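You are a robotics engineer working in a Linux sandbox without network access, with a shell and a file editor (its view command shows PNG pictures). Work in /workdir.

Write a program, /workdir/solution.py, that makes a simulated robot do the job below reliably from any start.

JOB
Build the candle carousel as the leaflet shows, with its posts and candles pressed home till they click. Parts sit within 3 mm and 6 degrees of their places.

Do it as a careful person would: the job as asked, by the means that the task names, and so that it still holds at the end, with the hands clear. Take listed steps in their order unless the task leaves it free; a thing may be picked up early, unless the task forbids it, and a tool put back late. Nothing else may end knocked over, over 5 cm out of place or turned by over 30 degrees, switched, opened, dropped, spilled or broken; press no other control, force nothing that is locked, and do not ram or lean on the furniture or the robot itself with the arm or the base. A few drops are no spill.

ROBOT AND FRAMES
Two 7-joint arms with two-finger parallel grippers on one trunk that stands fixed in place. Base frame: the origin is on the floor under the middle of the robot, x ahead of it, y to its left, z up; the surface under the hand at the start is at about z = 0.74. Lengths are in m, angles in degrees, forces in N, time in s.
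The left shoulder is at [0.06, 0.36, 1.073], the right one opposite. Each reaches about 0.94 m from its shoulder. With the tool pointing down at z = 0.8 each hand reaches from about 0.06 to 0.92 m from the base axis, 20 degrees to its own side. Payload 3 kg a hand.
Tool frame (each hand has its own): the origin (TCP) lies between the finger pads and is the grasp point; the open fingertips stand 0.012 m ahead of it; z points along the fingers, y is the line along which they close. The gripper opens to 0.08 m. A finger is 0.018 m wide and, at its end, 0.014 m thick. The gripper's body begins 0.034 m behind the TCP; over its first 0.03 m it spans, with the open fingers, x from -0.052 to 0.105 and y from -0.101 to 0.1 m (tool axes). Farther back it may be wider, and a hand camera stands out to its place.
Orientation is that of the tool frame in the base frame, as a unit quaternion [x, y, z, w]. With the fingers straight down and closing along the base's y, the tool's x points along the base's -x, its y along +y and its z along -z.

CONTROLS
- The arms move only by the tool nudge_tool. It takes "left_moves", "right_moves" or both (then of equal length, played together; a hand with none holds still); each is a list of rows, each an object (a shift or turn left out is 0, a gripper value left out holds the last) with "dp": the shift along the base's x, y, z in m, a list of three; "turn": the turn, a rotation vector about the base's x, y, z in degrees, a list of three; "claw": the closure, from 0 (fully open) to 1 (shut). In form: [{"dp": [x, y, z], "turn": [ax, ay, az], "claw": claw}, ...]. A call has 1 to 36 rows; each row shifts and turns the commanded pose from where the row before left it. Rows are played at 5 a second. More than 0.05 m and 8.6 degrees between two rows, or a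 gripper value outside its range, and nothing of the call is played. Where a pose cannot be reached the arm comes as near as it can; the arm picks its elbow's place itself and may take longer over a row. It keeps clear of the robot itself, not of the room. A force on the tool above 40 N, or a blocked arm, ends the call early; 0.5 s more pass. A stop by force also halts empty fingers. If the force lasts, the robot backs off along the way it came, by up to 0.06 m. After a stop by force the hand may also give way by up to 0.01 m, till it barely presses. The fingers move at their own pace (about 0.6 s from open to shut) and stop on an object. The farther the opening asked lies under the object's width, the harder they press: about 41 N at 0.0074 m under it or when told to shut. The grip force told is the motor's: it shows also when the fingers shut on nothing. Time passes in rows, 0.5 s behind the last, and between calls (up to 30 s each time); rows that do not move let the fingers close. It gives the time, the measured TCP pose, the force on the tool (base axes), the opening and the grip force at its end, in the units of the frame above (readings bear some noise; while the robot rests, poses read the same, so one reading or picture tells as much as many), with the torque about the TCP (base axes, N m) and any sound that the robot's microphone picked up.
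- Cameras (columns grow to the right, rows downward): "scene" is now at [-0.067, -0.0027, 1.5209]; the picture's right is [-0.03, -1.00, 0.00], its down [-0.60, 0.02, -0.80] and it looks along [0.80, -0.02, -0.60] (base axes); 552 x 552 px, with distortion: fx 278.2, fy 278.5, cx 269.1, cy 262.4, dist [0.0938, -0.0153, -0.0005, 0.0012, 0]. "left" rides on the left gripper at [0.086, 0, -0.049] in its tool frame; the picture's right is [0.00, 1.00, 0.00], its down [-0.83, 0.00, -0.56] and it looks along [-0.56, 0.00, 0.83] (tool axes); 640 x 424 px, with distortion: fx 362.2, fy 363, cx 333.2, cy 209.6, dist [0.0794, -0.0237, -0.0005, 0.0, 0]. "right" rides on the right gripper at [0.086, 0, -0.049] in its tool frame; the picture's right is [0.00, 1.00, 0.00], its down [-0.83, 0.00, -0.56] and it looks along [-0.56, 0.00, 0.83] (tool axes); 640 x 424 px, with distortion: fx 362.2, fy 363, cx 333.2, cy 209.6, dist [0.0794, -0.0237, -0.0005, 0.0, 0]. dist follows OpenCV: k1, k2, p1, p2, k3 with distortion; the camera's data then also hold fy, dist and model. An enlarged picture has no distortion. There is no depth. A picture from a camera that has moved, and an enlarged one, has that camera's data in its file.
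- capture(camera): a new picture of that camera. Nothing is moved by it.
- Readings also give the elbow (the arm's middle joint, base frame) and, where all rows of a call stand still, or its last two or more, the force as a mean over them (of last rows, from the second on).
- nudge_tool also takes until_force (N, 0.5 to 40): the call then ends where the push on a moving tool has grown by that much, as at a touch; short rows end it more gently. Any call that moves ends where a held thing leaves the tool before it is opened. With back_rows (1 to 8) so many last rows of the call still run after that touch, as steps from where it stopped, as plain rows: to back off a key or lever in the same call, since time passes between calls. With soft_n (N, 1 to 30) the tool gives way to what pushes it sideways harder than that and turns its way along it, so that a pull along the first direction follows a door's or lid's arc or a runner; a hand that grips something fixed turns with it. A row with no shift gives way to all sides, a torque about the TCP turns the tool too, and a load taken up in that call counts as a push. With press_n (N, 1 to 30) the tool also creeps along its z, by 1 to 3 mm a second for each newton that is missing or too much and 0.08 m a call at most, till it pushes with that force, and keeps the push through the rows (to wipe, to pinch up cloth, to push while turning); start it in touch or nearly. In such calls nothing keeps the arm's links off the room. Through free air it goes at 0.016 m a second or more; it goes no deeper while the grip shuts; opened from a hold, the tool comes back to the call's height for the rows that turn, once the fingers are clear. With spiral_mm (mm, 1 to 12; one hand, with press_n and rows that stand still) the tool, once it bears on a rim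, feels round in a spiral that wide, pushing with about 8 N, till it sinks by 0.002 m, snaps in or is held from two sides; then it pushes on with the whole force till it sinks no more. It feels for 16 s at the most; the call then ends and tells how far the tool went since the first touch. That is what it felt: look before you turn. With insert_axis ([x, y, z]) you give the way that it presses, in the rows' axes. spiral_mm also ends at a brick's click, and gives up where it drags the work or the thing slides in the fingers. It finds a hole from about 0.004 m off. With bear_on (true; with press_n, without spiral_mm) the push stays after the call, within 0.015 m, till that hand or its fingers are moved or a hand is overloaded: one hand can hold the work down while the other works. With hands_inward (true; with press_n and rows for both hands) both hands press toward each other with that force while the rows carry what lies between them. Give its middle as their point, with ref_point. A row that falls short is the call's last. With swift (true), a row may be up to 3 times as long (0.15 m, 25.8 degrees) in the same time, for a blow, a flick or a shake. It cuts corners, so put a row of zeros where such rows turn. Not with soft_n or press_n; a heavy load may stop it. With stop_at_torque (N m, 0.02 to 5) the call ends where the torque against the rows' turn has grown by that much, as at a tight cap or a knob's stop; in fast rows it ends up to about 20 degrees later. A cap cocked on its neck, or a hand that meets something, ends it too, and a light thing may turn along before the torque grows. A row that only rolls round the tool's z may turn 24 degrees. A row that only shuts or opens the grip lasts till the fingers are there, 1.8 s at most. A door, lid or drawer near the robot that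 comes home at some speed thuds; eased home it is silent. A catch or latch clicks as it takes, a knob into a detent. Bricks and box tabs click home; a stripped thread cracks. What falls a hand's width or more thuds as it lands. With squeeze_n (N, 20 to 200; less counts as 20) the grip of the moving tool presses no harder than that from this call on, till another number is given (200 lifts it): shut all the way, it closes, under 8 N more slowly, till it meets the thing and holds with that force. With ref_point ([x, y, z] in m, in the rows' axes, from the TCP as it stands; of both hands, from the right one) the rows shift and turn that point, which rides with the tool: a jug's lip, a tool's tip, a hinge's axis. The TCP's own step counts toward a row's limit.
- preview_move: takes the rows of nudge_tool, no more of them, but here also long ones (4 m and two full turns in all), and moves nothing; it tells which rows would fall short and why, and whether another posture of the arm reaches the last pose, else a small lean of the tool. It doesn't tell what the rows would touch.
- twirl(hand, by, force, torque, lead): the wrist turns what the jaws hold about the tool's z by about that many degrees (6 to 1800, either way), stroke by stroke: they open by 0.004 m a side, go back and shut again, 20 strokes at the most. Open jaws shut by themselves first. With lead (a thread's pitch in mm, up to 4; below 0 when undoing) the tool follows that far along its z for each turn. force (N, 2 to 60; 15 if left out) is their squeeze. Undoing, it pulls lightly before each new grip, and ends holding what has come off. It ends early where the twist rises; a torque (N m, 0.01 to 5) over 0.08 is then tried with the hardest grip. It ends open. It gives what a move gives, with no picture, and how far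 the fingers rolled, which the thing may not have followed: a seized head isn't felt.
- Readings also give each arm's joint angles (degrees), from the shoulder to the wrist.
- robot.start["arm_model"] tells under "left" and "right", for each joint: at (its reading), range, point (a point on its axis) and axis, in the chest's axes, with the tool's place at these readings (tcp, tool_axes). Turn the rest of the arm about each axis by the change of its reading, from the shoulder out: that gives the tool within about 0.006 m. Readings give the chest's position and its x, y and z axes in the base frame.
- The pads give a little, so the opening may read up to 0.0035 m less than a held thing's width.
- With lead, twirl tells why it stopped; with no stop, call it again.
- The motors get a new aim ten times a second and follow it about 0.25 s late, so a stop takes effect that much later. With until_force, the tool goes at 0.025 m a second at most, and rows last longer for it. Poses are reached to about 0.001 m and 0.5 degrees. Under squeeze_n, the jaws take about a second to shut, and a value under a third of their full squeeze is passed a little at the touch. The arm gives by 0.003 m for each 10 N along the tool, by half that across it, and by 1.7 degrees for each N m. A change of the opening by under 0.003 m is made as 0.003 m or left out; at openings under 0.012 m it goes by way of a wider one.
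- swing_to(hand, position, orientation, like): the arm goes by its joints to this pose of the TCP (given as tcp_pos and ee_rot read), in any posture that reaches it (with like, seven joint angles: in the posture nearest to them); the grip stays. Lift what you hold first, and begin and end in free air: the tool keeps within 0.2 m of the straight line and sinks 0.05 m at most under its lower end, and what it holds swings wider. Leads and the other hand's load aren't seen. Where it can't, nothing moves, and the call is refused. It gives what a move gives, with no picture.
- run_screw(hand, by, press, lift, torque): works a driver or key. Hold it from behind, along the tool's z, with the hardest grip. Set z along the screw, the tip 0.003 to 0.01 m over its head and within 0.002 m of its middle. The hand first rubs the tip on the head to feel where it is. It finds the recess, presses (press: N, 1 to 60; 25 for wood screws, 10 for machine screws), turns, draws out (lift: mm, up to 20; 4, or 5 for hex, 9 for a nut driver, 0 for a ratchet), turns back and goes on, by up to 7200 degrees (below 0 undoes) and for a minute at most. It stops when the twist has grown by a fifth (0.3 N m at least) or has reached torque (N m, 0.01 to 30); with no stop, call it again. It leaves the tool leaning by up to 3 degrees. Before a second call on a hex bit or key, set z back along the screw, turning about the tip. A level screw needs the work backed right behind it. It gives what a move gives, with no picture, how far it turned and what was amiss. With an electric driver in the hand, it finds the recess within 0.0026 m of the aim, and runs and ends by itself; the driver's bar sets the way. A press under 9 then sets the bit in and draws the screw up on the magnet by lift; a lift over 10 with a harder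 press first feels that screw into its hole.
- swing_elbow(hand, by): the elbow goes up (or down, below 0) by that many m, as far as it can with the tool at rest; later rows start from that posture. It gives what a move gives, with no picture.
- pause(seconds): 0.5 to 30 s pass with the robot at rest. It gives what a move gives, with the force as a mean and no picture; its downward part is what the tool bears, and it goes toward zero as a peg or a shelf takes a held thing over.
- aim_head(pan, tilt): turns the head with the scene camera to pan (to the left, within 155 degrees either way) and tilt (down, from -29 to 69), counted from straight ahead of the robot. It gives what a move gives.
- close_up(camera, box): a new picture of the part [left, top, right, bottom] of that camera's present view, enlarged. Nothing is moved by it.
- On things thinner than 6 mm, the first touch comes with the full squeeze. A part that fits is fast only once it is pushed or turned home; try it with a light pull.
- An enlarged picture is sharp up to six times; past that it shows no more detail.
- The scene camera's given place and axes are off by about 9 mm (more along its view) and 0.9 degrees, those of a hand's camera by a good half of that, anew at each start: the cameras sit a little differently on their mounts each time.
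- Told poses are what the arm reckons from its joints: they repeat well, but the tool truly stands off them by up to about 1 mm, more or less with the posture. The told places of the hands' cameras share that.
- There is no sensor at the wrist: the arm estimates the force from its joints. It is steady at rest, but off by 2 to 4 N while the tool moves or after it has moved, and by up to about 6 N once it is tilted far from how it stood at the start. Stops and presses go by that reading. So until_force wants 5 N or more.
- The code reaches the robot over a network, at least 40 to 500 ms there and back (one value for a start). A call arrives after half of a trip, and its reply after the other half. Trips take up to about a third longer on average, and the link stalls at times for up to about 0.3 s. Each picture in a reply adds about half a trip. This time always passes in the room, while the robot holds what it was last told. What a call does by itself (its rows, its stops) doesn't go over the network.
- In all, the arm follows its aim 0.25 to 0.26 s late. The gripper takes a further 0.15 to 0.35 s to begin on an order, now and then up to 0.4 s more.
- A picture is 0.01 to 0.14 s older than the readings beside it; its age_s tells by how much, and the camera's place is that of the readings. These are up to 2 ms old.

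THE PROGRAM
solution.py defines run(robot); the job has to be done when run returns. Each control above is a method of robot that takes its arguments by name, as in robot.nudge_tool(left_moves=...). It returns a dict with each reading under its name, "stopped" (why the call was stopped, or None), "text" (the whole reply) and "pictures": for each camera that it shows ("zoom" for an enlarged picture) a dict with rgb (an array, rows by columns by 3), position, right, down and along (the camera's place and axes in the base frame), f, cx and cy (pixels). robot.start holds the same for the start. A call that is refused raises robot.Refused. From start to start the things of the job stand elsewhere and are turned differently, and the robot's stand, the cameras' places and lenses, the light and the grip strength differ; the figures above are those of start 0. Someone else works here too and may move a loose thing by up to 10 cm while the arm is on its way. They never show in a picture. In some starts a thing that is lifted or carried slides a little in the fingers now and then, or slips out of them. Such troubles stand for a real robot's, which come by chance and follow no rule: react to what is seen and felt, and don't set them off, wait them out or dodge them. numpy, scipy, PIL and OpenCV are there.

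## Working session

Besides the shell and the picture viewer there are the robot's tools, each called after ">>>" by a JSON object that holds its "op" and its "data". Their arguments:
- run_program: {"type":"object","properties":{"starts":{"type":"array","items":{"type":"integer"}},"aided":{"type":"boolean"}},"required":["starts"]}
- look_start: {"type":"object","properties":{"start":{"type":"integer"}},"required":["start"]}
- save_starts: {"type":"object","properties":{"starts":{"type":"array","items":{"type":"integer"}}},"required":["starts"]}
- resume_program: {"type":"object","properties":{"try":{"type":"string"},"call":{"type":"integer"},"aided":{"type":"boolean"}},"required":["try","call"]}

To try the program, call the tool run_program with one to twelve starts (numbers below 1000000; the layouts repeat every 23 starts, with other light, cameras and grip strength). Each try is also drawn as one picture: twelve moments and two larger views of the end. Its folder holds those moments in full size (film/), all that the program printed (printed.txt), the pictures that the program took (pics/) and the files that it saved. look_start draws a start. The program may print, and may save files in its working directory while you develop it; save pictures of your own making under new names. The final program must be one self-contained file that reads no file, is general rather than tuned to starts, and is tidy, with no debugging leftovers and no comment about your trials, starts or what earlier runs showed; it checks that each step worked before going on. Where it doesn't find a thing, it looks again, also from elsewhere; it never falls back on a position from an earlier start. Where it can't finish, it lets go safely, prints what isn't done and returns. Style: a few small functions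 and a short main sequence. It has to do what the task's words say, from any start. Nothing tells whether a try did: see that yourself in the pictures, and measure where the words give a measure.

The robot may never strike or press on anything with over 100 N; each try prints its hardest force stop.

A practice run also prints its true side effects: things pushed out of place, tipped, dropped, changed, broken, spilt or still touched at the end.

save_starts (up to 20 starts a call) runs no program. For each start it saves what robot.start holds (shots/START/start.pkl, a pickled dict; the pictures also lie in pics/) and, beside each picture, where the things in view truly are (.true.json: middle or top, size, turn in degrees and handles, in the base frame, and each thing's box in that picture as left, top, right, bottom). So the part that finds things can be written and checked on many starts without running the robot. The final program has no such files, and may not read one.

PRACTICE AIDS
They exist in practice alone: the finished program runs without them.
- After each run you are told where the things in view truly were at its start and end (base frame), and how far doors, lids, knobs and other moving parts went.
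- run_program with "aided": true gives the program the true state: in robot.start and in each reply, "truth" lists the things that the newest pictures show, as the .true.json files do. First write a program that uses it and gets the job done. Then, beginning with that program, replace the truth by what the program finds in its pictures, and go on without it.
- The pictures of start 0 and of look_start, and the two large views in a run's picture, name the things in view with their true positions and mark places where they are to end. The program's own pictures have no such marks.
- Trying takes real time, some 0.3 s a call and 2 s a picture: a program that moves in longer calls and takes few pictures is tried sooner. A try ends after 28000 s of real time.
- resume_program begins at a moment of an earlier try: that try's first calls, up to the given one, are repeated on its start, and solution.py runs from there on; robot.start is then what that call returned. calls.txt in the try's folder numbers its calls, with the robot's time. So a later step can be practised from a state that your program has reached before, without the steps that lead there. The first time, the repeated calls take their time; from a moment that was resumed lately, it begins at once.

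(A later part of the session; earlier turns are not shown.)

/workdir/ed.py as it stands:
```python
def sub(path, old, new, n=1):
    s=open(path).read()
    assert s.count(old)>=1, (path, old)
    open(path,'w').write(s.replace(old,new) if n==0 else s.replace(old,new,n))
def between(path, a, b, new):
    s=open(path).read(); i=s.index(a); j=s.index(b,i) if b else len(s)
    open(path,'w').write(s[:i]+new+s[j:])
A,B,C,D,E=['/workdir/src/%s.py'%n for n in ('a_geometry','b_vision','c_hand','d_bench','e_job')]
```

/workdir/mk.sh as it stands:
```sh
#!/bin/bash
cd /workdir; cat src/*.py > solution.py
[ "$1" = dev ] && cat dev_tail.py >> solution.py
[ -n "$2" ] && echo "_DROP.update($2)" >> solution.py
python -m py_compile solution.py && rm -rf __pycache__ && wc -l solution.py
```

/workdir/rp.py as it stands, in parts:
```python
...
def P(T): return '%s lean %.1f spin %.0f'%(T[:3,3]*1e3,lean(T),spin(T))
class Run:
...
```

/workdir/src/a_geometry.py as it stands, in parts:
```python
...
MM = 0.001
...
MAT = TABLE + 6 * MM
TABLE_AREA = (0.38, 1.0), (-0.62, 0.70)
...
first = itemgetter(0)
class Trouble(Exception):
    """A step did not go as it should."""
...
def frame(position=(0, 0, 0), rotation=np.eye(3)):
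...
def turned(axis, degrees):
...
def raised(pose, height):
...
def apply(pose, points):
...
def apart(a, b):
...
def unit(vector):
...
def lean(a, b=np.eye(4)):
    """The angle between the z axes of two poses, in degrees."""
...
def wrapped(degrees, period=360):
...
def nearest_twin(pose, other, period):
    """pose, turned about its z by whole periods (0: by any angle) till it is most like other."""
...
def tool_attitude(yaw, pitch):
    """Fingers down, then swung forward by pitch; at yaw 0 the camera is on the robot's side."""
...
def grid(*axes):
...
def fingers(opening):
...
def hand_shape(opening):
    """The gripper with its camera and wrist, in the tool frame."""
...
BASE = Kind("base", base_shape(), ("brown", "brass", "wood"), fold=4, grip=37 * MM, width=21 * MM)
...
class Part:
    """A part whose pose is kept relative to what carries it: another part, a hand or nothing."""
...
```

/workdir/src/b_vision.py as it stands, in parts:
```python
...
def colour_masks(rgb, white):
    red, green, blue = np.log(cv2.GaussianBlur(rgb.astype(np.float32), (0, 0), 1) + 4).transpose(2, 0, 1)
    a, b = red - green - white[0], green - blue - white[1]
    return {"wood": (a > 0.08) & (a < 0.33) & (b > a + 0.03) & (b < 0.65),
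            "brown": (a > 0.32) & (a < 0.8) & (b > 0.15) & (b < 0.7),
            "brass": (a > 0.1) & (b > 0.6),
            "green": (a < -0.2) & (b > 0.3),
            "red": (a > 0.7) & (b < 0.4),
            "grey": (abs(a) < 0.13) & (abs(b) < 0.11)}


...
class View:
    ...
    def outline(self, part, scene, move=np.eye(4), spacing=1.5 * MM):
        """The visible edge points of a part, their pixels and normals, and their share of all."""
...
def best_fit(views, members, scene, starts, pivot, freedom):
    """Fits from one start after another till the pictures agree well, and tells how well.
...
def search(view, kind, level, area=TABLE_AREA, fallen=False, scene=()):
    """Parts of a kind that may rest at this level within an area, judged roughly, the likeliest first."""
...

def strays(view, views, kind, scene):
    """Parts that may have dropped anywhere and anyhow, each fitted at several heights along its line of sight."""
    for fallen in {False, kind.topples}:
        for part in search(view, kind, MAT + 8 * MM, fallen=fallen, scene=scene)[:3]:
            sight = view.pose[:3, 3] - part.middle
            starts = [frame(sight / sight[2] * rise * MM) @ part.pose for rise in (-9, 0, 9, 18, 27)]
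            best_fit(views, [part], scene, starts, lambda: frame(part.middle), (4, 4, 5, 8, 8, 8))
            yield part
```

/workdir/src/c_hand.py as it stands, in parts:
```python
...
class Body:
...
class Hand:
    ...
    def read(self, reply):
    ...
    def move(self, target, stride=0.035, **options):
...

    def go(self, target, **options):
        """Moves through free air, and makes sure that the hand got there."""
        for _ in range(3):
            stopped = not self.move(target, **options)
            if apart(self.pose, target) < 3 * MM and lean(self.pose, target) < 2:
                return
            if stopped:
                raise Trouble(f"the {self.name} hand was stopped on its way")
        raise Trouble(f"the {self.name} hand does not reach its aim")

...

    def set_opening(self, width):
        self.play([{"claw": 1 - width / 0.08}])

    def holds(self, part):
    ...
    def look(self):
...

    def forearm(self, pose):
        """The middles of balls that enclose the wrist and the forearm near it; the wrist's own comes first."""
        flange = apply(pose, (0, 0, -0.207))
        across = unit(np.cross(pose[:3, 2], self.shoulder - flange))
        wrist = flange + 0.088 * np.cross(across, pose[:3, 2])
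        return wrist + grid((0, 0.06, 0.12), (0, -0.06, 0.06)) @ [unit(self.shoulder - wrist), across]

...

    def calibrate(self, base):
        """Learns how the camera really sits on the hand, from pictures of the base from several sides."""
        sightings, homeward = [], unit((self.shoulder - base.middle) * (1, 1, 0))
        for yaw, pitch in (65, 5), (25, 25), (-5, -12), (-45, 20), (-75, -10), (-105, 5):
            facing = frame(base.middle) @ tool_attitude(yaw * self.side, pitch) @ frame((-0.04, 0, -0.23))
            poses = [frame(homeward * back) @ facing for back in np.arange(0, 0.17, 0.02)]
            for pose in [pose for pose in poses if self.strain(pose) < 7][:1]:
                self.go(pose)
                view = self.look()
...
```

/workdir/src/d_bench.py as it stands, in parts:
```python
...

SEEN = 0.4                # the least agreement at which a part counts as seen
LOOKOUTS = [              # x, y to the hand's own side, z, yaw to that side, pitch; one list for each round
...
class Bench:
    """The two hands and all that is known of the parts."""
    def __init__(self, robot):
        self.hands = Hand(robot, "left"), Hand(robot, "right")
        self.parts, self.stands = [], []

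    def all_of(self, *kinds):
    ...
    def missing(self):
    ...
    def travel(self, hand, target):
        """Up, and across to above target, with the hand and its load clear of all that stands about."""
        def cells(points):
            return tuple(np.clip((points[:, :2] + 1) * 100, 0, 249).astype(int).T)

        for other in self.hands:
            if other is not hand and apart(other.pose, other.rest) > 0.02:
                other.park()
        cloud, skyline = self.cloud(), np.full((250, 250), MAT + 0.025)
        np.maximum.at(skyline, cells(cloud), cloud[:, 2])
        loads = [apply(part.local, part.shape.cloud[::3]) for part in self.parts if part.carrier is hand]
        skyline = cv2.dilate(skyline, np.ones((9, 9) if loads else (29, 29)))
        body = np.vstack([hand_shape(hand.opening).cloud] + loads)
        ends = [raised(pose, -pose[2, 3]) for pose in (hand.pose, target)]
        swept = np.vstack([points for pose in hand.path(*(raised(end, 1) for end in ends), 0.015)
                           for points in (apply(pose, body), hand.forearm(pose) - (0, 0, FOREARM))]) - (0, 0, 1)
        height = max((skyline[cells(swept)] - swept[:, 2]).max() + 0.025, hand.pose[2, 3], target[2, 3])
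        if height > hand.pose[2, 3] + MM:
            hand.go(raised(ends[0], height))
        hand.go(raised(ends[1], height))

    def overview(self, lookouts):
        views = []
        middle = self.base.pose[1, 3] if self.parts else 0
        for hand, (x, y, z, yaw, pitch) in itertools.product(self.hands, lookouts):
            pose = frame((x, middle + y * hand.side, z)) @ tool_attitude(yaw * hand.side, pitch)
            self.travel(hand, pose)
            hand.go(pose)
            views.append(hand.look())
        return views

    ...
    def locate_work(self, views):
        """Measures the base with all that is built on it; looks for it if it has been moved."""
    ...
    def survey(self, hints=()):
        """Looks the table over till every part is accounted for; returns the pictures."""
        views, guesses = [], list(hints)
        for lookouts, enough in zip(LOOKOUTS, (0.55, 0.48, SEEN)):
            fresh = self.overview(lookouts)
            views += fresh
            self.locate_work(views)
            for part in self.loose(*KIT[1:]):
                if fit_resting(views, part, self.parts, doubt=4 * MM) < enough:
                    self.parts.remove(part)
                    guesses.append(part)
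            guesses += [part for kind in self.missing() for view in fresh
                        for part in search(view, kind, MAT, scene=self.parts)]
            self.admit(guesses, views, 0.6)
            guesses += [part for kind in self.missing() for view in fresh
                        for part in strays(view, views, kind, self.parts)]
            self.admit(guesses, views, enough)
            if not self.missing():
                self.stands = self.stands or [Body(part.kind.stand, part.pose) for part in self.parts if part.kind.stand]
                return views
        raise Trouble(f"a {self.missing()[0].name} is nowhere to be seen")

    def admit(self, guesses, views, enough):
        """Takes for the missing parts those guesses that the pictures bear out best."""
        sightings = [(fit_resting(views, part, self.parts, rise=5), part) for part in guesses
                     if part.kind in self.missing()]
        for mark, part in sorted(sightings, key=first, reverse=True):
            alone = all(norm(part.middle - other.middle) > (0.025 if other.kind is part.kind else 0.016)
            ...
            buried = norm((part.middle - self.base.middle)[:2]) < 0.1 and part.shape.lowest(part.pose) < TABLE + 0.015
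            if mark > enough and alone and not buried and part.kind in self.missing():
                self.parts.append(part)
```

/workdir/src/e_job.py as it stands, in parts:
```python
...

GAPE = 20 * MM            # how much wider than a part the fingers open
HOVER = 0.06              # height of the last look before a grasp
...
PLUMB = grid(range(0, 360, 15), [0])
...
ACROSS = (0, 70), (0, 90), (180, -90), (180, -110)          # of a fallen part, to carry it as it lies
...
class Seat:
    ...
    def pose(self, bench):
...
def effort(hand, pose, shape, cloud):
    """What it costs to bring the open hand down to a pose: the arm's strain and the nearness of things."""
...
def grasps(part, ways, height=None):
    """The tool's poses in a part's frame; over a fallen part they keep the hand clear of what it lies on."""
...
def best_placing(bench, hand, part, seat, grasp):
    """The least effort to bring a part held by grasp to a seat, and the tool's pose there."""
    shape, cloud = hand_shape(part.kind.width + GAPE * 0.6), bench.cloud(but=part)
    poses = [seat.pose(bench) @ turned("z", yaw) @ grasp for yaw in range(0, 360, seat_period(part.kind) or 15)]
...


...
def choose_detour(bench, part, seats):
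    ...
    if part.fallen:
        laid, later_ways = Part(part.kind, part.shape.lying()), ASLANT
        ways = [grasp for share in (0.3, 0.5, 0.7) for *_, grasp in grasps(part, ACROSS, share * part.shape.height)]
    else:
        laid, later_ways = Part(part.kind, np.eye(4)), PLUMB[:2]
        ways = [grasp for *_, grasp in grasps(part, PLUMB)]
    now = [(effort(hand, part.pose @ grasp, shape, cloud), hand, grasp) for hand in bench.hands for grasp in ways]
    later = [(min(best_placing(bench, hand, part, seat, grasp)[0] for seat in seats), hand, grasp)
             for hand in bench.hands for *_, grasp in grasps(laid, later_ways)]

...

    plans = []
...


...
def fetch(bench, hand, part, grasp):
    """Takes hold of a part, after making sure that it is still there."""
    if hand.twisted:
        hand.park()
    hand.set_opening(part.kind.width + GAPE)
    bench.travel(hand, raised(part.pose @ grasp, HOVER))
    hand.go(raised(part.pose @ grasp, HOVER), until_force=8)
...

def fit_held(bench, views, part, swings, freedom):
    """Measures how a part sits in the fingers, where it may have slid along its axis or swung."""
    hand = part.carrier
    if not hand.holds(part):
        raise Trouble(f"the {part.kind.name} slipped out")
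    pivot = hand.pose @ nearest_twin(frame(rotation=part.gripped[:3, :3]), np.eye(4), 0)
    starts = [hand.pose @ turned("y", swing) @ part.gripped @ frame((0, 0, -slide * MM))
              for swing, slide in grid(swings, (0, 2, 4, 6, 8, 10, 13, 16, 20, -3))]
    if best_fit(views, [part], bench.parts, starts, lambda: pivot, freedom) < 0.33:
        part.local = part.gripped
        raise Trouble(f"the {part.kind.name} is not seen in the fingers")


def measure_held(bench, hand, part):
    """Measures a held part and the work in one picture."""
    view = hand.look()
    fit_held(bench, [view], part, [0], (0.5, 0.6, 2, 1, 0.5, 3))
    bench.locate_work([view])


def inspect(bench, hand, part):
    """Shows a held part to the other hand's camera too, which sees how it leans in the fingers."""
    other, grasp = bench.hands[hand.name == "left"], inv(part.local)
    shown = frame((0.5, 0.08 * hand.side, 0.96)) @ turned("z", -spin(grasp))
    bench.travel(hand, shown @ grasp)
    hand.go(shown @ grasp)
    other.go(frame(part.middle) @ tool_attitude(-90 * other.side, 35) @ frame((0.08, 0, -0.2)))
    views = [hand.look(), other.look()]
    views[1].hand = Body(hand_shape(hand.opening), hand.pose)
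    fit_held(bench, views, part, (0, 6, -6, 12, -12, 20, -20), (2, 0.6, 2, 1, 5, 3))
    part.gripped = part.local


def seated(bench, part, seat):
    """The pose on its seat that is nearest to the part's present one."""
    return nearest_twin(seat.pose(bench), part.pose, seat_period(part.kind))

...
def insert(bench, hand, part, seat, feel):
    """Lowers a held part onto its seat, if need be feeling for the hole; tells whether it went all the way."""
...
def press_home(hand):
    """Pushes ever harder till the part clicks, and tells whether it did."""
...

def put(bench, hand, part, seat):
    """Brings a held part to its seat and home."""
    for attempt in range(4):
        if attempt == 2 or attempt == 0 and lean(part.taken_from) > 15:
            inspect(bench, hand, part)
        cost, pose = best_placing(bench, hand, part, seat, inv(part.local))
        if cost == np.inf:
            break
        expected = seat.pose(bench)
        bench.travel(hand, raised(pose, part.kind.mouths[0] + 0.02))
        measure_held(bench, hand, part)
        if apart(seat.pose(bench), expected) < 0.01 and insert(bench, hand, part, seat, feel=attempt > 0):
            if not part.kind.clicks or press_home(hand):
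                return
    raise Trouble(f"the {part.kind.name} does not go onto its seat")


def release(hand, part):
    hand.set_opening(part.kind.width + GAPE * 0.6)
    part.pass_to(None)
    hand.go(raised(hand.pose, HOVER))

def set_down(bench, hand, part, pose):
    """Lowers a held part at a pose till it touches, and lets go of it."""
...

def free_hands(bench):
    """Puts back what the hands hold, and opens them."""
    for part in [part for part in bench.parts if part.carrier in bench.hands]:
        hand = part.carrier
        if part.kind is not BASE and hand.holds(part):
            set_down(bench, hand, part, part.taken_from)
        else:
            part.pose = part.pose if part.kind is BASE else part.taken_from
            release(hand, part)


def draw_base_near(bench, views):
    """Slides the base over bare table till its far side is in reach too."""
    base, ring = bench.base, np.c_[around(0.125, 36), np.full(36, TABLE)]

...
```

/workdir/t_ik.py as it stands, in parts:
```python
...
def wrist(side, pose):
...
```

```bash
cd /workdir; rm -rf src_v2; cp -r src src_v2; python - <<'E'
from ed import *
# --- wrist model
between(C,'    def forearm(self, pose):','    def calibrate(','''    def wrist(self, pose):
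        """For a tool pose, with the elbow up: the way from shoulder to wrist, and the forearm's direction."""
        tool, offset = pose[:3, 2], 0
        for _ in range(4):
            x, y, z = arm = apply(pose, (0, 0, -0.207)) - offset - self.shoulder
            length, level = norm(arm), np.hypot(x, y)
            dip = np.arccos(min((length ** 2 + 0.0476) / (0.786 * length), 1)) + 0.212 - np.arctan2(z, level)
            forearm = np.array([x / level * np.cos(dip), y / level * np.cos(dip), -np.sin(dip)])
            offset = 0.088 * unit(forearm - forearm @ tool * tool)
        return arm, forearm

    def balls(self, pose):
        """The middles of balls that enclose the wrist and the forearm near it, wherever the elbow is."""
        arm = self.wrist(pose)[0]
        back, across = -unit(arm), unit(np.array([-arm[1], arm[0], 0]))
        return self.shoulder + arm + grid((0, 0.06, 0.12), (0, -0.06, 0.06)) @ [back, across]

    def strain(self, pose):
        """A cost that grows as a tool pose nears the arm's limits or an earlier mishap; endless out of reach."""
        arm, forearm = self.wrist(pose)
        x, y, z = forearm @ pose[:3, :3]
        bend, roll = np.degrees(np.arccos(z)), abs(wrapped(45 - self.side * np.degrees(np.arctan2(y, -x))))
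        across = 0.6 - self.side * pose[1, 3]
        if norm(arm) > 0.712 or roll > 133 or bend < 8 or lean(pose) < 120 or across > 1.02:
            return np.inf
        repeats = sum(norm((pose - bad)[:2, 3]) < 0.03 and norm((pose - bad)[:3, :3]) < 0.6 for bad in self.mishaps)
        return ((max(norm(arm) - 0.62, 0) / 0.05) ** 3 + (roll / 110) ** 6 + (max(35 - bend, 0) / 12) ** 2
                + ((180 - lean(pose)) / 20) ** 2 + 2 * max(across, 0) ** 2 + 3 * repeats)

''')
sub(D,'hand.forearm(pose)','hand.balls(pose)')
sub(E,'hand.forearm(pose)','hand.balls(pose)')
# --- posture escape
between(C,'    def go(self','    def set_opening','''    def reaches(self, target, **options):
        """Moves through free air, and tells whether the hand got there."""
        for _ in range(2):
            stopped = not self.move(target, **options)
            if apart(self.pose, target) < 3 * MM and lean(self.pose, target) < 2:
                return True
            if stopped:
                raise Trouble(f"the {self.name} hand was stopped on its way")
        return False

    def go(self, target, **options):
        if not self.reaches(target, **options):
            raise Trouble(f"the {self.name} hand does not reach its aim")

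    def swing(self, target):
        """Goes to a pose high in free air, in a posture like the arm's first, which untwists its joints."""
        attitude = Rotation.from_matrix(target[:3, :3]).as_quat()
        with suppress(self.robot.Refused):
            self.read(self.robot.swing_to(hand=self.name, position=target[:3, 3].tolist(),
                                          orientation=attitude.tolist(), like=self.posture))

    def park(self):
        """Goes up and aside, where the other arm has no business."""
        self.move(raised(self.pose, max(1.02 - self.pose[2, 3], 0)))
        self.move(self.rest)
        self.swing(self.rest)
        self.go(self.rest)

''')
between(D,'''        if height > hand.pose[2, 3] + MM:''','    def overview','''        if height > hand.pose[2, 3] + MM:
            hand.move(raised(ends[0], height))
        if hand.twisted or hand.pose[2, 3] < height - 0.01 or not hand.reaches(raised(ends[1], height)):
            hand.move(raised(hand.pose, max(AIRY - hand.pose[2, 3], 0)))
            hand.swing(raised(ends[1], AIRY))
            hand.go(raised(ends[1], height))

''')
sub(D,'SEEN = 0.4 ','AIRY = 1.12               # a height at which the arms swing clear of the work\nSEEN = 0.4 ')
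sub(E,'''    if hand.twisted:
        hand.park()
    hand.set_opening''','''    hand.set_opening''')
E
python - <<'E'
import os; os.chdir('/workdir')
from rp import *
import types
for name in ('016_start3','018_start6','014_start2'):
    R=Run(name);b=Bench(types.SimpleNamespace(start=Run('018_start6').start));last=None;n=0
    for c,v in R.views.items():
        o=R.log[c-2][2];h=b.hands[v['hand']=='right']
        if h.name+'_joint angles' not in o: continue
        arm,f=h.wrist(v['tool']);x,y,z=f@v['tool'][:3,:3]
        if (last is None or apart(last,v['tool'])>.08) and n<14: n+=1;print(c,h.name,P(v['tool']),np.array(o[h.name+'_joint angles']).round(),'%.2f bend %.0f roll %.0f strain %.1f'%(norm(arm),np.degrees(np.arccos(z)),-h.side*np.degrees(np.arctan2(y,-x)),h.strain(v['tool'])));last=v['tool']
E
```

```text
6 left [527.2 192.1 836.8] lean 159.9 spin 45 [  1.  20.  15. 130.  19.  42.  45.] 0.45 bend 43 roll 40 strain 1.5
11 left [ 499.7  103.6 1050.2] lean 179.8 spin 0 [  8.  -6.  22. 128.   3.  57.  28.] 0.46 bend 57 roll 30 strain 0.6
15 left [ 500.3  323.9 1050.1] lean 179.9 spin -0 [ -1. -17.   6. 140.   2.  57.   3.] 0.40 bend 57 roll 5 strain 0.2
21 right [ 500.1 -175.2 1049.8] lean 179.8 spin -0 [-53. -33.  69. 132.  34.  66.  -3.] 0.43 bend 57 roll 23 strain 0.4
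25 right [ 500.5 -396.3 1048.7] lean 179.9 spin -0 [-63. -29.  54. 139.  26.  62. -26.] 0.40 bend 56 roll -5 strain 0.1
32 left [485.7 200.9 822. ] lean 128.4 spin -159 [  12.   15.   16.  148. -118.   45.  -22.] 0.36 bend 42 roll -20 strain 7.0
41 left [493.   79.5 990.5] lean 130.0 spin 0 [-47. -37.  90. 155.  11.  -9.  44.] 0.38 bend 26 roll 121 strain inf
43 right [ 500.1 -101.6 1106.2] lean 145.2 spin 90 [-20. -17.  38. 132.  52.  61. -98.] 0.43 bend 53 roll -92 strain 3.5
48 left [592.5  -2.9 990.2] lean 136.8 spin -118 [-102.  -53.  105.   99.   87.  101. -130.] 0.57 bend 67 roll -119 strain 5.5
51 left [592.9  -4.6 820.7] lean 136.8 spin -118 [-108.  -66.  117.   98.   97.   93. -139.] 0.58 bend 57 roll -132 strain 5.6
66 left [712.5 342.8 830.5] lean 170.1 spin -60 [-122.  -76.  104.  102.   89.   76. -102.] 0.55 bend 33 roll -72 strain 0.4
73 left [630.5 -43.2 911.3] lean 169.3 spin -15 [-86. -79.  95.  95.  83.  74. -16.] 0.58 bend 38 roll 25 strain 1.2
76 left [629.7 -44.4 814. ] lean 169.6 spin -15 [-88. -84. 104.  93.  88.  66. -16.] 0.58 bend 29 roll 27 strain 1.4
91 left [766.5 327.8 893.3] lean 179.7 spin -45 [-129.  -75.  101.   83.   74.   81.  -74.] 0.62 bend 53 roll -42 strain 0.1
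9 left [ 500.2  140.2 1049.8] lean 179.5 spin -0 [ 13.  -8.  13. 131.   2.  57.  25.] 0.45 bend 57 roll 26 strain 0.5
17 right [ 499.9 -140.3 1050.1] lean 180.0 spin -0 [  8.  -9.  18. 131.   3.  57.  24.] 0.44 bend 57 roll 27 strain 0.5
25 left [682.  -29.9 979.7] lean 155.0 spin 25 [ 21.  34.  19.  90. -41.  52.  85.] 0.61 bend 48 roll 79 strain 4.4
28 left [719.4  45.3 971.6] lean 168.1 spin -5 [  8.  53.  30.  56. -19.  87.  28.] 0.69 bend 85 roll 19 strain 4.4
34 left [688.1 -44.1 974.9] lean 170.1 spin -75 [ 16.  55.  37.  54. -35.  87. -29.] 0.70 bend 82 roll -39 strain 4.7
54 right [687.6  36.7 977.7] lean 170.2 spin 75 [ 13.  54.  39.  57. -36.  86. -28.] 0.69 bend 81 roll -39 strain 4.1
65 left [ 500.4  138.2 1049.9] lean 179.7 spin -0 [  8.  -8.  18. 131.   4.  57.  24.] 0.44 bend 57 roll 26 strain 0.5
69 left [ 499.4  358.1 1049.9] lean 179.9 spin -0 [ -2. -17.   2. 141.   1.  57.  -0.] 0.40 bend 57 roll 0 strain 0.1
77 right [ 499.2 -140.8 1050.5] lean 179.8 spin -0 [  8.  -9.  18. 131.   3.  57.  24.] 0.44 bend 57 roll 27 strain 0.5
81 right [ 500.2 -361.2 1050.7] lean 179.9 spin 0 [ -2. -17.   2. 140.   1.  57.  -1.] 0.40 bend 57 roll -0 strain 0.1
86 right [651.8  -6.8 838.2] lean 179.7 spin 79 [ 18.  42.  14.  93. -13.  46. -40.] 0.60 bend 46 roll -48 strain 0.7
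94 left [ 500.1  138.5 1049.9] lean 179.9 spin 0 [  8.  -8.  18. 131.   3.  57.  24.] 0.44 bend 57 roll 27 strain 0.5
98 left [ 500.1  358.8 1050. ] lean 179.9 spin -0 [ -2. -17.   2. 140.   1.  57.  -0.] 0.40 bend 57 roll 0 strain 0.1
106 right [ 500.1 -141.5 1050.3] lean 179.8 spin 0 [  8.  -9.  18. 131.   3.  57.  24.] 0.44 bend 57 roll 26 strain 0.5
6 left [ 500.2  140.  1050.3] lean 180.0 spin -0 [ 13.  -8.  13. 131.   2.  57.  25.] 0.44 bend 57 roll 26 strain 0.5
12 right [ 499.8 -140.7 1049.2] lean 180.0 spin 0 [ 15.  -8.  11. 131.   2.  57.  25.] 0.44 bend 57 roll 26 strain 0.5
18 left [659.3 -64.3 990.2] lean 155.1 spin 25 [ 25.  34.  18.  87. -40.  56.  87.] 0.62 bend 52 roll 81 strain 4.7
21 left [700.5  15.3 981.8] lean 168.2 spin -5 [ 10.  51.  30.  58. -18.  87.  30.] 0.69 bend 85 roll 21 strain 4.1
27 left [668.2 -75.  984.4] lean 169.9 spin -75 [ 19.  56.  36.  52. -34.  89. -27.] 0.70 bend 84 roll -37 strain 5.4
45 right [705.3  23.5 977.8] lean 170.1 spin 75 [ 17.  55.  31.  52. -31.  87. -33.] 0.70 bend 83 roll -41 strain 5.2
54 left [ 500.1  105.  1050.6] lean 179.7 spin -0 [-50. -23.  75. 127.  25.  62.  11.] 0.46 bend 57 roll 30 strain 0.6
58 left [ 500.1  324.4 1049.5] lean 179.7 spin -0 [-49. -27.  51. 139.  24.  61. -14.] 0.40 bend 57 roll 4 strain 0.2
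64 right [ 499.9 -175.8 1049.9] lean 179.5 spin -0 [-41. -23.  60. 133.  23.  60.   5.] 0.43 bend 56 roll 23 strain 0.4
68 right [ 499.8 -395.5 1049.8] lean 179.6 spin 0 [-49. -23.  42. 140.  17.  59. -18.] 0.40 bend 57 roll -4 strain 0.1
73 right [633.5 -35.1 837.9] lean 179.8 spin 75 [ -9.  48.  44.  99. -42.  51. -21.] 0.57 bend 42 roll -45 strain 0.6
79 left [ 500.1  105.2 1049.1] lean 179.8 spin 0 [-53. -28.  77. 126.  30.  64.   8.] 0.46 bend 57 roll 30 strain 0.6
83 left [ 500.8  324.5 1050.3] lean 179.8 spin -0 [-53. -29.  54. 139.  26.  62. -16.] 0.40 bend 57 roll 5 strain 0.2
89 right [ 499.5 -175.4 1049.9] lean 179.6 spin 0 [-50. -30.  67. 133.  30.  63.  -1.] 0.43 bend 56 roll 23 strain 0.4
```

```bash
cd /workdir; python - <<'E'
from ed import *
between(C,'    def reaches(self','    def set_opening','''    def go(self, target, **options):
        """Moves through free air, and makes sure that the hand got there."""
        for _ in range(3):
            stopped = not self.move(target, **options)
            if apart(self.pose, target) < 3 * MM and lean(self.pose, target) < 2:
                return
            if stopped:
                raise Trouble(f"the {self.name} hand was stopped on its way")
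        raise Trouble(f"the {self.name} hand does not reach its aim")

    def park(self):
        """Goes up and aside, where the other arm has no business, and untwists the shoulder."""
        self.move(raised(self.pose, max(1.08 - self.pose[2, 3], 0)))
        self.move(self.rest)
        with suppress(self.robot.Refused):
            self.read(self.robot.swing_to(hand=self.name, position=self.rest[:3, 3].tolist(),
                                          orientation=[0, 1, 0, 0], like=self.posture))
        self.go(self.rest)

''')
between(D,'''        height = max((skyline''','    def overview','''        height = max((skyline[cells(swept)] - swept[:, 2]).max() + 0.025, target[2, 3])
        if height > hand.pose[2, 3] + MM:
            hand.go(raised(ends[0], height))
        hand.go(raised(ends[1], height))

''')
sub(D,'AIRY = 1.12               # a height at which the arms swing clear of the work\n','')
sub(E,'''    hand.set_opening(part.kind.width + GAPE)
    bench.travel''','''    if hand.twisted:
        hand.park()
    hand.set_opening(part.kind.width + GAPE)
    bench.travel''')
between(E,'def free_hands','def draw_base_near','''def free_hands(bench):
    """Puts back what the hands hold, opens them, and untwists the arms."""
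    for hand in bench.hands:
        part = next((part for part in bench.parts if part.carrier is hand), None)
        if part and (part.kind is BASE or not hand.holds(part)):
            part.pose = part.pose if part.kind is BASE else part.taken_from
            release(hand, part)
        if hand.twisted:
            hand.park()
        if part and hand.holds(part):
            set_down(bench, hand, part, part.taken_from)


''')
# --- gape
sub(E,'GAPE = 20 * MM ','GAPE = 12 * MM ')
sub(E,'GAPE * 0.6','GAPE',0)
sub(E,'''        ways = [grasp for share in (0.3, 0.5, 0.7) for *_, grasp in grasps(part, ACROSS, share * part.shape.height)]
    else:
        laid, later_ways = Part(part.kind, np.eye(4)), PLUMB[:2]
        ways = [grasp for *_, grasp in grasps(part, PLUMB)]
    now = [(effort(hand, part.pose @ grasp, shape, cloud), hand, grasp) for hand in bench.hands for grasp in ways]
''','''        ways = [(10 * abs(share - 0.4), grasp) for share in np.arange(0.1, 0.95, 0.1)
                for *_, grasp in grasps(part, ACROSS, share * part.shape.height)]
    else:
        laid, later_ways = Part(part.kind, np.eye(4)), PLUMB[:2]
        ways = [(0, grasp) for *_, grasp in grasps(part, PLUMB)]
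    now = [(cost + effort(hand, part.pose @ grasp, shape, cloud), hand, grasp)
           for hand in bench.hands for cost, grasp in ways]
''')
# --- held marks
sub(B,'"green": (a < -0.2) & (b > 0.3)','"green": (a < -0.15) & (b > 0.15)')
between(E,'def fit_held','def seated','''def fit_held(bench, views, part, swings, freedom):
    """Measures how a part sits in the fingers, where it may have slid or swung; tells whether it is seen there."""
    hand, believed = part.carrier, part.local
    if not hand.holds(part):
        raise Trouble(f"the {part.kind.name} slipped out")
    pivot = hand.pose @ nearest_twin(frame(rotation=part.gripped[:3, :3]), np.eye(4), 0)
    starts = [hand.pose @ turned("y", swing) @ part.gripped @ frame((0, 0, -slide * MM))
              for swing, slide in grid(swings, (0, 2, 4, 6, 8, 10, 13, 16, 20, -3))]
    seen = best_fit(views, [part], bench.parts, starts, lambda: pivot, freedom) > 0.33
    if not seen:
        part.local = believed
    return seen


def measure_held(bench, hand, part):
    """Measures a held part and the work in one picture; tells whether the part is seen."""
    view = hand.look()
    seen = fit_held(bench, [view], part, [0], (0.5, 0.6, 2, 1, 0.5, 3))
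    bench.locate_work([view])
    return seen


def inspect(bench, hand, part):
    """Shows a held part to the other hand's camera too, which sees how it leans in the fingers."""
    other, shown = bench.hands[hand.name == "left"], frame((0.55, 0.08 * hand.side, 1.0)) @ tool_attitude(0, 0)
    bench.travel(hand, shown)
    hand.go(shown)
    other.go(frame(part.middle) @ tool_attitude(-90 * other.side, 35) @ frame((0.08, 0, -0.2)))
    views = [hand.look(), other.look()]
    views[1].hand = Body(hand_shape(hand.opening), hand.pose)
    if not fit_held(bench, views, part, (0, 6, -6, 12, -12, 20, -20), (2, 0.6, 2, 1, 5, 3)):
        raise Trouble(f"the {part.kind.name} is not seen in the fingers")
    part.gripped = part.local


''')
between(E,'def put(','def release','''def put(bench, hand, part, seat):
    """Brings a held part to its seat and home; where its lean in the fingers is in doubt, it is inspected first."""
    doubtful, inspected = lean(part.taken_from) > 15, False
    for attempt in range(4):
        if doubtful and not inspected:
            inspect(bench, hand, part)
            inspected = True
        cost, pose = best_placing(bench, hand, part, seat, inv(part.local))
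        if cost == np.inf:
            break
        expected = seat.pose(bench)
        bench.travel(hand, raised(pose, part.kind.mouths[0] + 0.02))
        seen = measure_held(bench, hand, part) or inspected
        if seen and apart(seat.pose(bench), expected) < 0.01 and insert(bench, hand, part, seat, feel=attempt > 0):
            if not part.kind.clicks or press_home(hand):
                return
        doubtful = attempt > 0 or not seen
    raise Trouble(f"the {part.kind.name} does not go onto its seat")


''')
# --- false positives
sub(D,'''        self.parts, self.stands = [], []
''','''        self.parts, self.stands, self.area = [], [], TABLE_AREA
''')
sub(D,'''            guesses += [part for kind in self.missing() for view in fresh
                        for part in search(view, kind, MAT, scene=self.parts)]''','''            guesses += [part for kind in self.missing() for view in fresh
                        for part in search(view, kind, MAT, self.area, scene=self.parts)]''')
sub(D,'strays(view, views, kind, self.parts)','strays(view, views, kind, self.area, self.parts)')
sub(B,'def strays(view, views, kind, scene):','def strays(view, views, kind, area, scene):')
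sub(B,'search(view, kind, MAT + 8 * MM, fallen=fallen, scene=scene)','search(view, kind, MAT + 8 * MM, area, fallen, scene)')
sub(D,'''                self.stands = self.stands or [Body(part.kind.stand, part.pose) for part in self.parts if part.kind.stand]
                return views
        raise Trouble(f"a {self.missing()[0].name} is nowhere to be seen")
''','''                self.note_stands()
                return views
        raise Trouble(f"a {self.missing()[0].name} is nowhere to be seen")

    def note_stands(self):
        """Notes, once, the stands that stay behind on the mats, and the area round them where parts may end up."""
        if not self.stands:
            self.stands = [Body(part.kind.stand, part.pose) for part in self.parts if part.kind.stand]
            spots = np.array([stand.pose[:2, 3] for stand in self.stands])
            self.area = np.c_[spots.min(0) - 0.12, spots.max(0) + 0.12]
''')
sub(D,'''            if mark > enough and alone and not buried and part.kind in self.missing():''','''            shown = sum(view.outline(part, self.parts)[3] for view in views) > 0.7
            if mark > enough and alone and shown and not buried and part.kind in self.missing():''')
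E
./mk.sh; time python t_plan.py 0 1 2 3 4 5 6 7 8 9 10 11 | cut -c1-330
```

```text
1210 solution.py
0 tur:l0 1+1 | fir:l10 0+1 | fir:l10 2+1 | sno:l10 0+2 | pos:l10 1+1 | pos:l10 1+1 | pos:l10 1+1 | pos:l10 1+1 | cro:l0 0+1 | spi:l0 0+5 | can:l10 1+4 y-17 | can:r10 1+4 | can:l10 2+2 y-23 | can:r10 1+2 | van:r0 0+1
1 tur:l0 0+1 | fir:l10 6+1 | fir:l20 7+2 | sno:l0 0+1 | pos:l20 2+2 | pos:l20 2+2 | pos:l20 2+2 | pos:l20 2+2 | cro:l0 0+1 | spi:l0 0+5 | can:l10 2+5 y-17 | can:l20 3+2 y-23 | can:r10 1+4 | can:r10 1+2 | van:r0 1+1
2 tur:l0 1+1 | fir:l10 1+2 | fir:l20 6+2 | sno:l10 0+2 | pos:l10 1+1 | pos:l10 1+1 | pos:l10 1+1 | pos:l10 1+1 | cro:l0 0+1 | spi:l0 0+5 | can:r10 1+5 | can:r10 1+3 | can:l10 2+2 y-22 | can:r10 1+2 | van:r0 0+1
3 tur:l0 1+1 | fir:l10 1+2 | fir:r20 3+2 y19 | sno:l10 2+2 | pos:l0 0+1 | pos:l0 0+1 | pos:l0 0+1 | pos:l0 1+1 | cro:l10 0+1 | spi:l0 0+6 | can:l10 2+4 y-21 | can:r10 1+3 | can:l10 2+2 y-27 | can:r20 2+2 | van:r0 0+1
4 tur:l0 0+1 | fir:l10 1+1 | fir:l10 1+1 | sno:l10 0+1 | pos:l0 0+1 | pos:l0 0+1 | pos:l0 0+1 | pos:l0 0+0 | cro:l0 0+0 | spi:l0 0+5 | can:r10 1+3 | can:l10 1+3 y-13 | can:l10 1+2 y-19 | can:r10 1+2 | van:r10 1+1
5 tur:l10 1+1 | fir:l20 1+2 | fir:l10 8+3 | sno:l10 0+2 | pos:l0 0+1 | pos:l0 0+1 | pos:l0 0+1 | pos:l0 0+0 | cro:l10 0+1 | spi:l0 0+5 | can:r10 1+4 | can:l10 2+3 y-20 | can:l10 2+2 y-26 | can:r10 1+2 | van:r0 0+1
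6 tur:l0 0+1 | fir:l0 1+1 | fir:l10 1+2 | sno:l0 1+1 | pos:l20 2+2 | pos:l20 2+2 | pos:l20 3+2 | pos:l20 3+2 | cro:l0 0+1 | spi:l0 0+5 | can:r10 1+4 | can:r10 1+4 | can:l10 2+2 y-18 | can:r10 1+2 | van:r0 0+1
7 tur:l0 0+1 | fir:l10 1+1 | fir:l0 3+1 | sno:l10 0+2 | pos:l0 0+1 | pos:l0 0+1 | pos:l0 0+1 | pos:l10 1+1 | cro:l0 0+1 | spi:l0 0+5 | can:l10 2+4 y-20 | can:l10 2+3 y-26 | can:l20 4+3 y-32 | can:r20 2+2 | van:r0 1+1
8 tur:l0 1+1 | fir:l0 2+1 | fir:l10 2+1 | sno:l0 0+1 | pos:l20 2+2 | pos:l20 2+2 | pos:l20 2+2 | pos:l20 2+2 | cro:l0 0+1 | spi:l0 0+5 | can:l10 1+3 y-13 | can:r10 1+3 | can:l10 2+2 y-19 | can:r10 1+2 | van:r10 1+1
9 tur:l10 1+1 | fir:l10 1+1 | fir:l10 0+1 | sno:l10 0+1 | pos:l10 1+1 | pos:l10 1+1 | pos:l10 1+1 | pos:l10 1+1 | cro:l0 0+0 | spi:l0 0+5 | can:l10 1+4 y-7 | can:r10 1+3 | can:l10 1+2 y-13 | can:r10 1+2 | van:r10 1+1
10 tur:l0 1+1 | fir:l10 1+1 | fir:l0 2+1 | sno:l10 0+2 | pos:l0 0+1 | pos:l0 0+1 | pos:l0 0+1 | pos:l0 1+1 | cro:l0 0+1 | spi:l0 0+5 | can:r10 1+4 | can:l10 1+3 y-18 | can:l10 2+2 y-24 | can:r10 1+2 | van:r0 0+1
11 tur:l0 1+1 | fir:l0 0+1 | fir:l10 7+1 | sno:l0 0+1 | pos:l20 2+2 | pos:l20 2+2 | pos:l20 2+2 | pos:l20 2+2 | cro:l0 0+1 | spi:l0 0+5 | can:l10 1+4 y-15 | can:l20 3+2 y-21 | can:r10 1+4 | can:r10 1+2 | van:r0 0+1
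real	5m26.013s
user	5m25.951s
sys	0m0.124s
```

```bash
cd /workdir; ./mk.sh dev "{'post':2,'cross':1,'spindle':1,'candle':2,'vane wheel':1}"
```

```text
1303 solution.py
```

>>> {"op": "run_program", "data": {"starts": [5,7], "aided": true}}

```text
start 5: the program ran to its end; ended at 1256 s after 769 calls; force stops 0; side effects: none; picture: runs/019_start5/film.png
truly, at the start (base frame, m): carousel base middle [0.67, 0.065, 0.758], turned -90.0 degrees; carousel turntable middle [0.627, 0.252, 0.761], turned -86.0 degrees; wooden snowman middle [0.558, 0.394, 0.773], turned -90.0 degrees; wooden fir middle [0.725, 0.444, 0.773], turned 88.0 degrees; wooden fir middle [0.523, 0.303, 0.773], turned -86.0 degrees; top cross middle [0.642, 0.396, 0.758], turned -86.0 degrees; brass spindle middle [0.541, 0.23, 0.821], turned -86.0 degrees; vane wheel middle [0.673, -0.175, 0.769], turned 78.0 degrees; turned post middle [0.764, 0.434, 0.804], turned -86.0 degrees; turned post middle [0.769, 0.375, 0.804], turned -86.0 degrees; turned post middle [0.773, 0.315, 0.804], turned -86.0 degrees; turned post middle [0.777, 0.255, 0.804], turned -86.0 degrees; slim candle middle [0.501, -0.137, 0.781], turned -85.0 degrees; slim candle middle [0.506, -0.197, 0.781], turned -85.0 degrees; slim candle middle [0.512, -0.256, 0.781], turned -85.0 degrees; slim candle middle [0.518, -0.316, 0.781], turned -85.0 degrees
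truly, at the end (base frame, m): carousel base middle [0.601, 0.064, 0.758], turned -92.0 degrees; carousel turntable middle [0.601, 0.063, 0.779], turned -79.0 degrees; wooden snowman middle [0.611, 0.092, 0.797], turned -179.0 degrees; wooden fir middle [0.57, 0.058, 0.797], turned -20.0 degrees; wooden fir middle [0.621, 0.04, 0.797], turned 166.0 degrees; top cross middle [0.601, 0.064, 0.877], turned -92.0 degrees; brass spindle middle [0.641, 0.193, 0.749], turned -102.0 degrees; vane wheel middle [0.673, -0.175, 0.769], turned 78.0 degrees; turned post middle [0.553, 0.018, 0.819], turned -163.0 degrees; turned post middle [0.646, 0.016, 0.819], turned -103.0 degrees; turned post middle [0.556, 0.112, 0.819], turned -147.0 degrees; turned post middle [0.649, 0.109, 0.819], turned -64.0 degrees; slim candle middle [0.501, -0.137, 0.781], turned -85.0 degrees; slim candle middle [0.506, -0.197, 0.781], turned -85.0 degrees; slim candle middle [0.512, -0.256, 0.781], turned -85.0 degrees; slim candle middle [0.518, -0.316, 0.781], turned -85.0 degrees
Trying again: dropped on purpose.
Trying again: dropped on purpose.
Trying again: dropped on purpose.
Trying again: dropped on purpose.
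Trying again: the left hand was stopped on its way.
Trying again: the left hand was stopped on its way.
Trying again: the left hand was stopped on its way.
Trying again: no hand can bring a spindle to its seat.
Trying again: the left hand was stopped on its way.
Trying again: the left hand was stopped on its way.
Trying again: the left hand was stopped on its way.
Trying again: the left hand was stopped on its way.
Trying again: the left hand was stopped on its way.
Stopped: too many tries with a spindle. Not in place: 1 x spindle, 4 x candle, 1 x vane wheel.

start 7: the program ran to its end; ended at 1441 s after 813 calls; force stops 0; side effects: none; picture: runs/019_start7/film.png
truly, at the start (base frame, m): carousel base middle [0.709, 0.001, 0.758], turned -80.0 degrees; carousel turntable middle [0.663, 0.232, 0.761], turned -169.0 degrees; wooden snowman middle [0.567, 0.395, 0.773], turned -144.0 degrees; wooden fir middle [0.536, 0.337, 0.773], turned -90.0 degrees; wooden fir middle [0.536, 0.275, 0.773], turned -90.0 degrees; top cross middle [0.661, 0.359, 0.758], turned -90.0 degrees; brass spindle middle [0.549, 0.201, 0.821], turned -90.0 degrees; vane wheel middle [0.639, -0.306, 0.769], turned -98.0 degrees; turned post middle [0.786, 0.39, 0.804], turned -90.0 degrees; turned post middle [0.786, 0.33, 0.804], turned -90.0 degrees; turned post middle [0.786, 0.27, 0.804], turned -90.0 degrees; turned post middle [0.787, 0.21, 0.804], turned -90.0 degrees; slim candle middle [0.503, -0.195, 0.781], turned -90.0 degrees; slim candle middle [0.503, -0.255, 0.781], turned -90.0 degrees; slim candle middle [0.503, -0.315, 0.781], turned -90.0 degrees; slim candle middle [0.502, -0.375, 0.781], turned -90.0 degrees
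truly, at the end (base frame, m): carousel base middle [0.602, -0.005, 0.758], turned -83.0 degrees; carousel turntable middle [0.602, -0.006, 0.779], turned 131.0 degrees; wooden snowman middle [0.625, 0.015, 0.797], turned 75.0 degrees; wooden fir middle [0.608, -0.036, 0.797], turned 162.0 degrees; wooden fir middle [0.573, 0.005, 0.797], turned -153.0 degrees; top cross middle [0.602, -0.005, 0.877], turned -173.0 degrees; vane wheel middle [0.602, -0.005, 0.931], turned -38.0 degrees; turned post middle [0.562, -0.058, 0.819], turned -132.0 degrees; turned post middle [0.654, -0.046, 0.819], turned -158.0 degrees; turned post middle [0.55, 0.035, 0.819], turned -143.0 degrees; turned post middle [0.643, 0.047, 0.819], turned -147.0 degrees; slim candle middle [0.517, -0.016, 0.798], turned 142.0 degrees; slim candle middle [0.687, 0.006, 0.798], turned 154.0 degrees; slim candle middle [0.591, 0.08, 0.798], turned -95.0 degrees; slim candle middle [0.613, -0.091, 0.798], turned -97.0 degrees
Trying again: dropped on purpose.
Trying again: dropped on purpose.
Trying again: dropped on purpose.
Trying again: dropped on purpose.
Trying again: dropped on purpose.
Trying again: dropped on purpose.
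Trying again: dropped on purpose.
The carousel is built.
```

```bash
cd /workdir; python ev.py 019_start5 019_start7 | cut -c1-170; grep -n -E "DROPPING|DETOUR|DONE" runs/019_start5/log.txt | cut -c1-200
```

```text
== 019_start5
2 ** MOVED brass spindle [0. 0. 0.] now [541. 230. 821.] tilt 3
90 ** SLID carousel base [2.4 0.5 0.1] tilt 0->0 z 759 w 20.9
115 ** SLID carousel base [ -2.7 0. -17.5] tilt 0->0 z 758 w 20.9
139 ** SLID carousel turntable [ 0.8 1.3 -2.3] tilt 0->0 z 779 w 19.6
140 ** SLID carousel turntable [ 4.4 -0.3 -14. ] tilt 0->3 z 779 w 19.6
162 ** MOVED wooden fir [-3. -1. 3.] now [617. 39. 800.] tilt 6
162 ** MOVED carousel turntable [-1. -1. 1.] now [599. 62. 780.] tilt 6
163 ** MOVED wooden fir [ 4. 1. -3.] now [621. 40. 797.] tilt 0
163 ** MOVED carousel turntable [ 1. 1. -1.] now [600. 63. 779.] tilt 0
187 ** MOVED wooden fir [0. 2. 2.] now [570. 58. 799.] tilt 3
187 ** MOVED wooden fir [0. 1. 2.] now [621. 41. 799.] tilt 3
187 ** SLID carousel base [ 2.1 -0.8 -14.8] tilt 0->0 z 758 w 22.7
187 ** MOVED carousel turntable [0. 0. 0.] now [600. 63. 779.] tilt 3
188 ** MOVED wooden fir [ 0. -2. -2.] now [570. 56. 797.] tilt 0
188 ** MOVED wooden fir [-1. -2. -2.] now [620. 39. 797.] tilt 0
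188 ** MOVED carousel turntable [ 0. -1. 0.] now [600. 62. 779.] tilt 0
202 ** SLID turned post [0.5 0.1 0.2] tilt 0->3 z 900 w 15.8
203 ** FELL turned post [ 2.9 -3.2 -95. ] now [778. 421. 805.] tilt 1
243 ** FELL turned post [ -0.6 3.1 -74.4] now [782. 435. 805.] tilt 1
373 ** SLID turned post [-2. 0.8 6.8] tilt 0->1 z 901 w 15.8
389 inserted False [ 1.3 0. 16.9] lean 0.3 spin 0
399 ** SLID turned post [ 2.3 -1. -0.4] tilt 1->2 z 819 w 15.7
414 ** FELL top cross [ -2.4 -0.1 -81.8] now [638. 395. 758.] tilt 0
477 ** FELL brass spindle [ 115.2 -28.4 -151.1] now [642. 189. 749.] tilt 90
478 ** MOVED brass spindle [1. 4. 0.] now [643. 193. 749.] tilt 91
513 TROUBLE in fetch the left hand was stopped on its way
545 TROUBLE in fetch the left hand was stopped on its way
577 TROUBLE in fetch the left hand was stopped on its way
598 TROUBLE in choose_detour no hand can bring a spindle to its seat
633 TROUBLE in fetch the left hand was stopped on its way
665 TROUBLE in fetch the left hand was stopped on its way
697 TROUBLE in fetch the left hand was stopped on its way
729 TROUBLE in fetch the left hand was stopped on its way
761 TROUBLE in fetch the left hand was stopped on its way
769 END cpu 239
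== 019_start7
2 ** MOVED brass spindle [0. 0. 0.] now [549. 201. 821.] tilt 3
94 ** SLID carousel base [-6.1 -0. -0.6] tilt 0->0 z 759 w 20.8
149 ** SLID carousel turntable [-0.5 1. -3.2] tilt 0->0 z 779 w 19.7
150 ** FELL carousel turntable [-0.2 0. 15.7] now [602. -6. 780.] tilt 6
151 ** MOVED carousel turntable [ 0. 1. -1.] now [602. -5. 779.] tilt 0
172 ** MOVED wooden fir [-2. 0. 2.] now [606. -35. 799.] tilt 3
172 ** MOVED carousel turntable [0. 0. 0.] now [602. -5. 779.] tilt 3
173 ** MOVED wooden fir [ 2. -1. -2.] now [608. -36. 797.] tilt 0
173 ** MOVED carousel turntable [1. 0. 0.] now [603. -5. 779.] tilt 0
203 ** MOVED wooden fir [2. 2. 3.] now [610. -34. 800.] tilt 6
203 ** MOVED wooden fir [2. 2. 3.] now [576. 7. 800.] tilt 6
203 ** SLID carousel base [ 2.1 0.9 -15.3] tilt 0->0 z 758 w 22.9
203 ** MOVED carousel turntable [0. 0. 1.] now [603. -5. 780.] tilt 6
204 ** MOVED wooden fir [-3. -2. -3.] now [607. -36. 797.] tilt 0
204 ** MOVED wooden fir [-3. -2. -3.] now [573. 5. 797.] tilt 0
204 ** MOVED carousel turntable [-1. -1. -1.] now [602. -6. 779.] tilt 0
219 ** FELL turned post [ -0.6 0.6 -90.7] now [782. 408. 805.] tilt 1
259 ** FELL turned post [ 0.3 2.5 -102.9] now [794. 426. 805.] tilt 0
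259 -> ['heard: thud'] [0.7936, 0.4223, 0.9357] [-0.9, 1.6, -1.9] 0.0497
297 ** SLID turned post [0.5 0.4 7.4] tilt 0->0 z 939 w 15.9
326 ** SLID turned post [0.2 0.9 6.7] tilt 0->0 z 942 w 15.7
399 inserted False [ 0.7 0.2 12. ] lean 0.3 spin 0
433 ** SLID top cross [-0. 0.3 0.3] tilt 0->3 z 822 w 27.2
434 ** FELL top cross [ -0.1 -1.1 -64.1] now [659. 364. 758.] tilt 0
493 ** FELL brass spindle [ -4.8 -5.1 -53.6] now [544. 197. 821.] tilt 2
494 ** MOVED brass spindle [ 1. -4. 0.] now [545. 193. 821.] tilt 5
534 ** SLID brass spindle [-0.8 -0.4 -0.1] tilt 5->1 z 991 w 14.9
567 ** FELL slim candle [ -1.2 -0.7 -75.5] now [ 521. -189. 781.] tilt 1
607 ** FELL slim candle [ 0.1 -0.5 -45.7] now [ 513. -193. 799.] tilt 0
756 ** FELL vane wheel [ -2.6 -3. -117.3] now [ 635. -316. 769.] tilt 0
756 -> ['heard: thud'] [0.6374, -0.3133, 0.8995] [-1.0, -1.1, -1.3] 0.0498
813 END cpu 230
36: 119  223.7 DONE turntable
50: 144  265.4 DONE fir
62: 166  298.7 DONE fir
77: 191  338.7 DONE snowman
81: 202  355.6 DROPPING post [776.9 422.  840.6] lean 2.9 spin -0
104: 242  421.2 DROPPING post [781.6 434.5 819.6] lean 2.3 spin -0
142: 303  503.6 DONE post
157: 330  539.5 DONE post
176: 362  577.4 DONE post
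204: 404  630.8 DONE post
209: 415  648.4 DROPPING cross [641.7 381.2 827.4] lean 1.1 spin 49
240: 466  720.0 DONE cross
244: 476  732.5 DROPPING spindle [519.8 218.8 824. ] lean 4.6 spin -0
265: 502  763.5 DETOUR 7s left spindle [567.3 210.3 750.4] lean 90.7 spin -13 | tool [699.  180.7 757. ] lean 159.3 spin -13 | to [550.3 271.4 748.7] lean 87.5 spin 60
289: 534  840.7 DETOUR 6s left spindle [567.8 209.9 750.4] lean 91.0 spin -13 | tool [699.5 180.4 756.4] lean 159.0 spin -13 | to [550.3 271.4 748.7] lean 87.5 spin 60
313: 566  897.2 DETOUR 7s left spindle [567.2 209.9 750.6] lean 90.8 spin -13 | tool [699.  180.6 757. ] lean 159.2 spin -13 | to [550.3 271.4 748.7] lean 87.5 spin 60
358: 622  991.8 DETOUR 7s left spindle [567.6 209.6 750.4] lean 91.3 spin -13 | tool [699.4 180.3 755.6] lean 158.7 spin -13 | to [550.3 271.4 748.7] lean 87.5 spin 60
382: 654 1048.6 DETOUR 6s left spindle [566.7 209.3 750.2] lean 90.8 spin -12 | tool [698.8 181.3 756.6] lean 159.2 spin -12 | to [550.3 271.4 748.7] lean 87.5 spin 60
406: 686 1104.5 DETOUR 6s left spindle [566.1 208.8 750.5] lean 90.8 spin -12 | tool [698.2 181.3 756.8] lean 159.2 spin -12 | to [550.3 271.4 748.7] lean 87.5 spin 60
430: 718 1162.0 DETOUR 6s left spindle [565.4 208.8 749.8] lean 90.6 spin -11 | tool [697.7 182.1 756.5] lean 159.4 spin -11 | to [550.3 271.4 748.7] lean 87.5 spin 60
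454: 750 1216.3 DETOUR 6s left spindle [565.  208.2 750.3] lean 90.7 spin -11 | tool [697.5 182.2 756.9] lean 159.3 spin -11 | to [550.3 271.4 748.7] lean 87.5 spin 60
```

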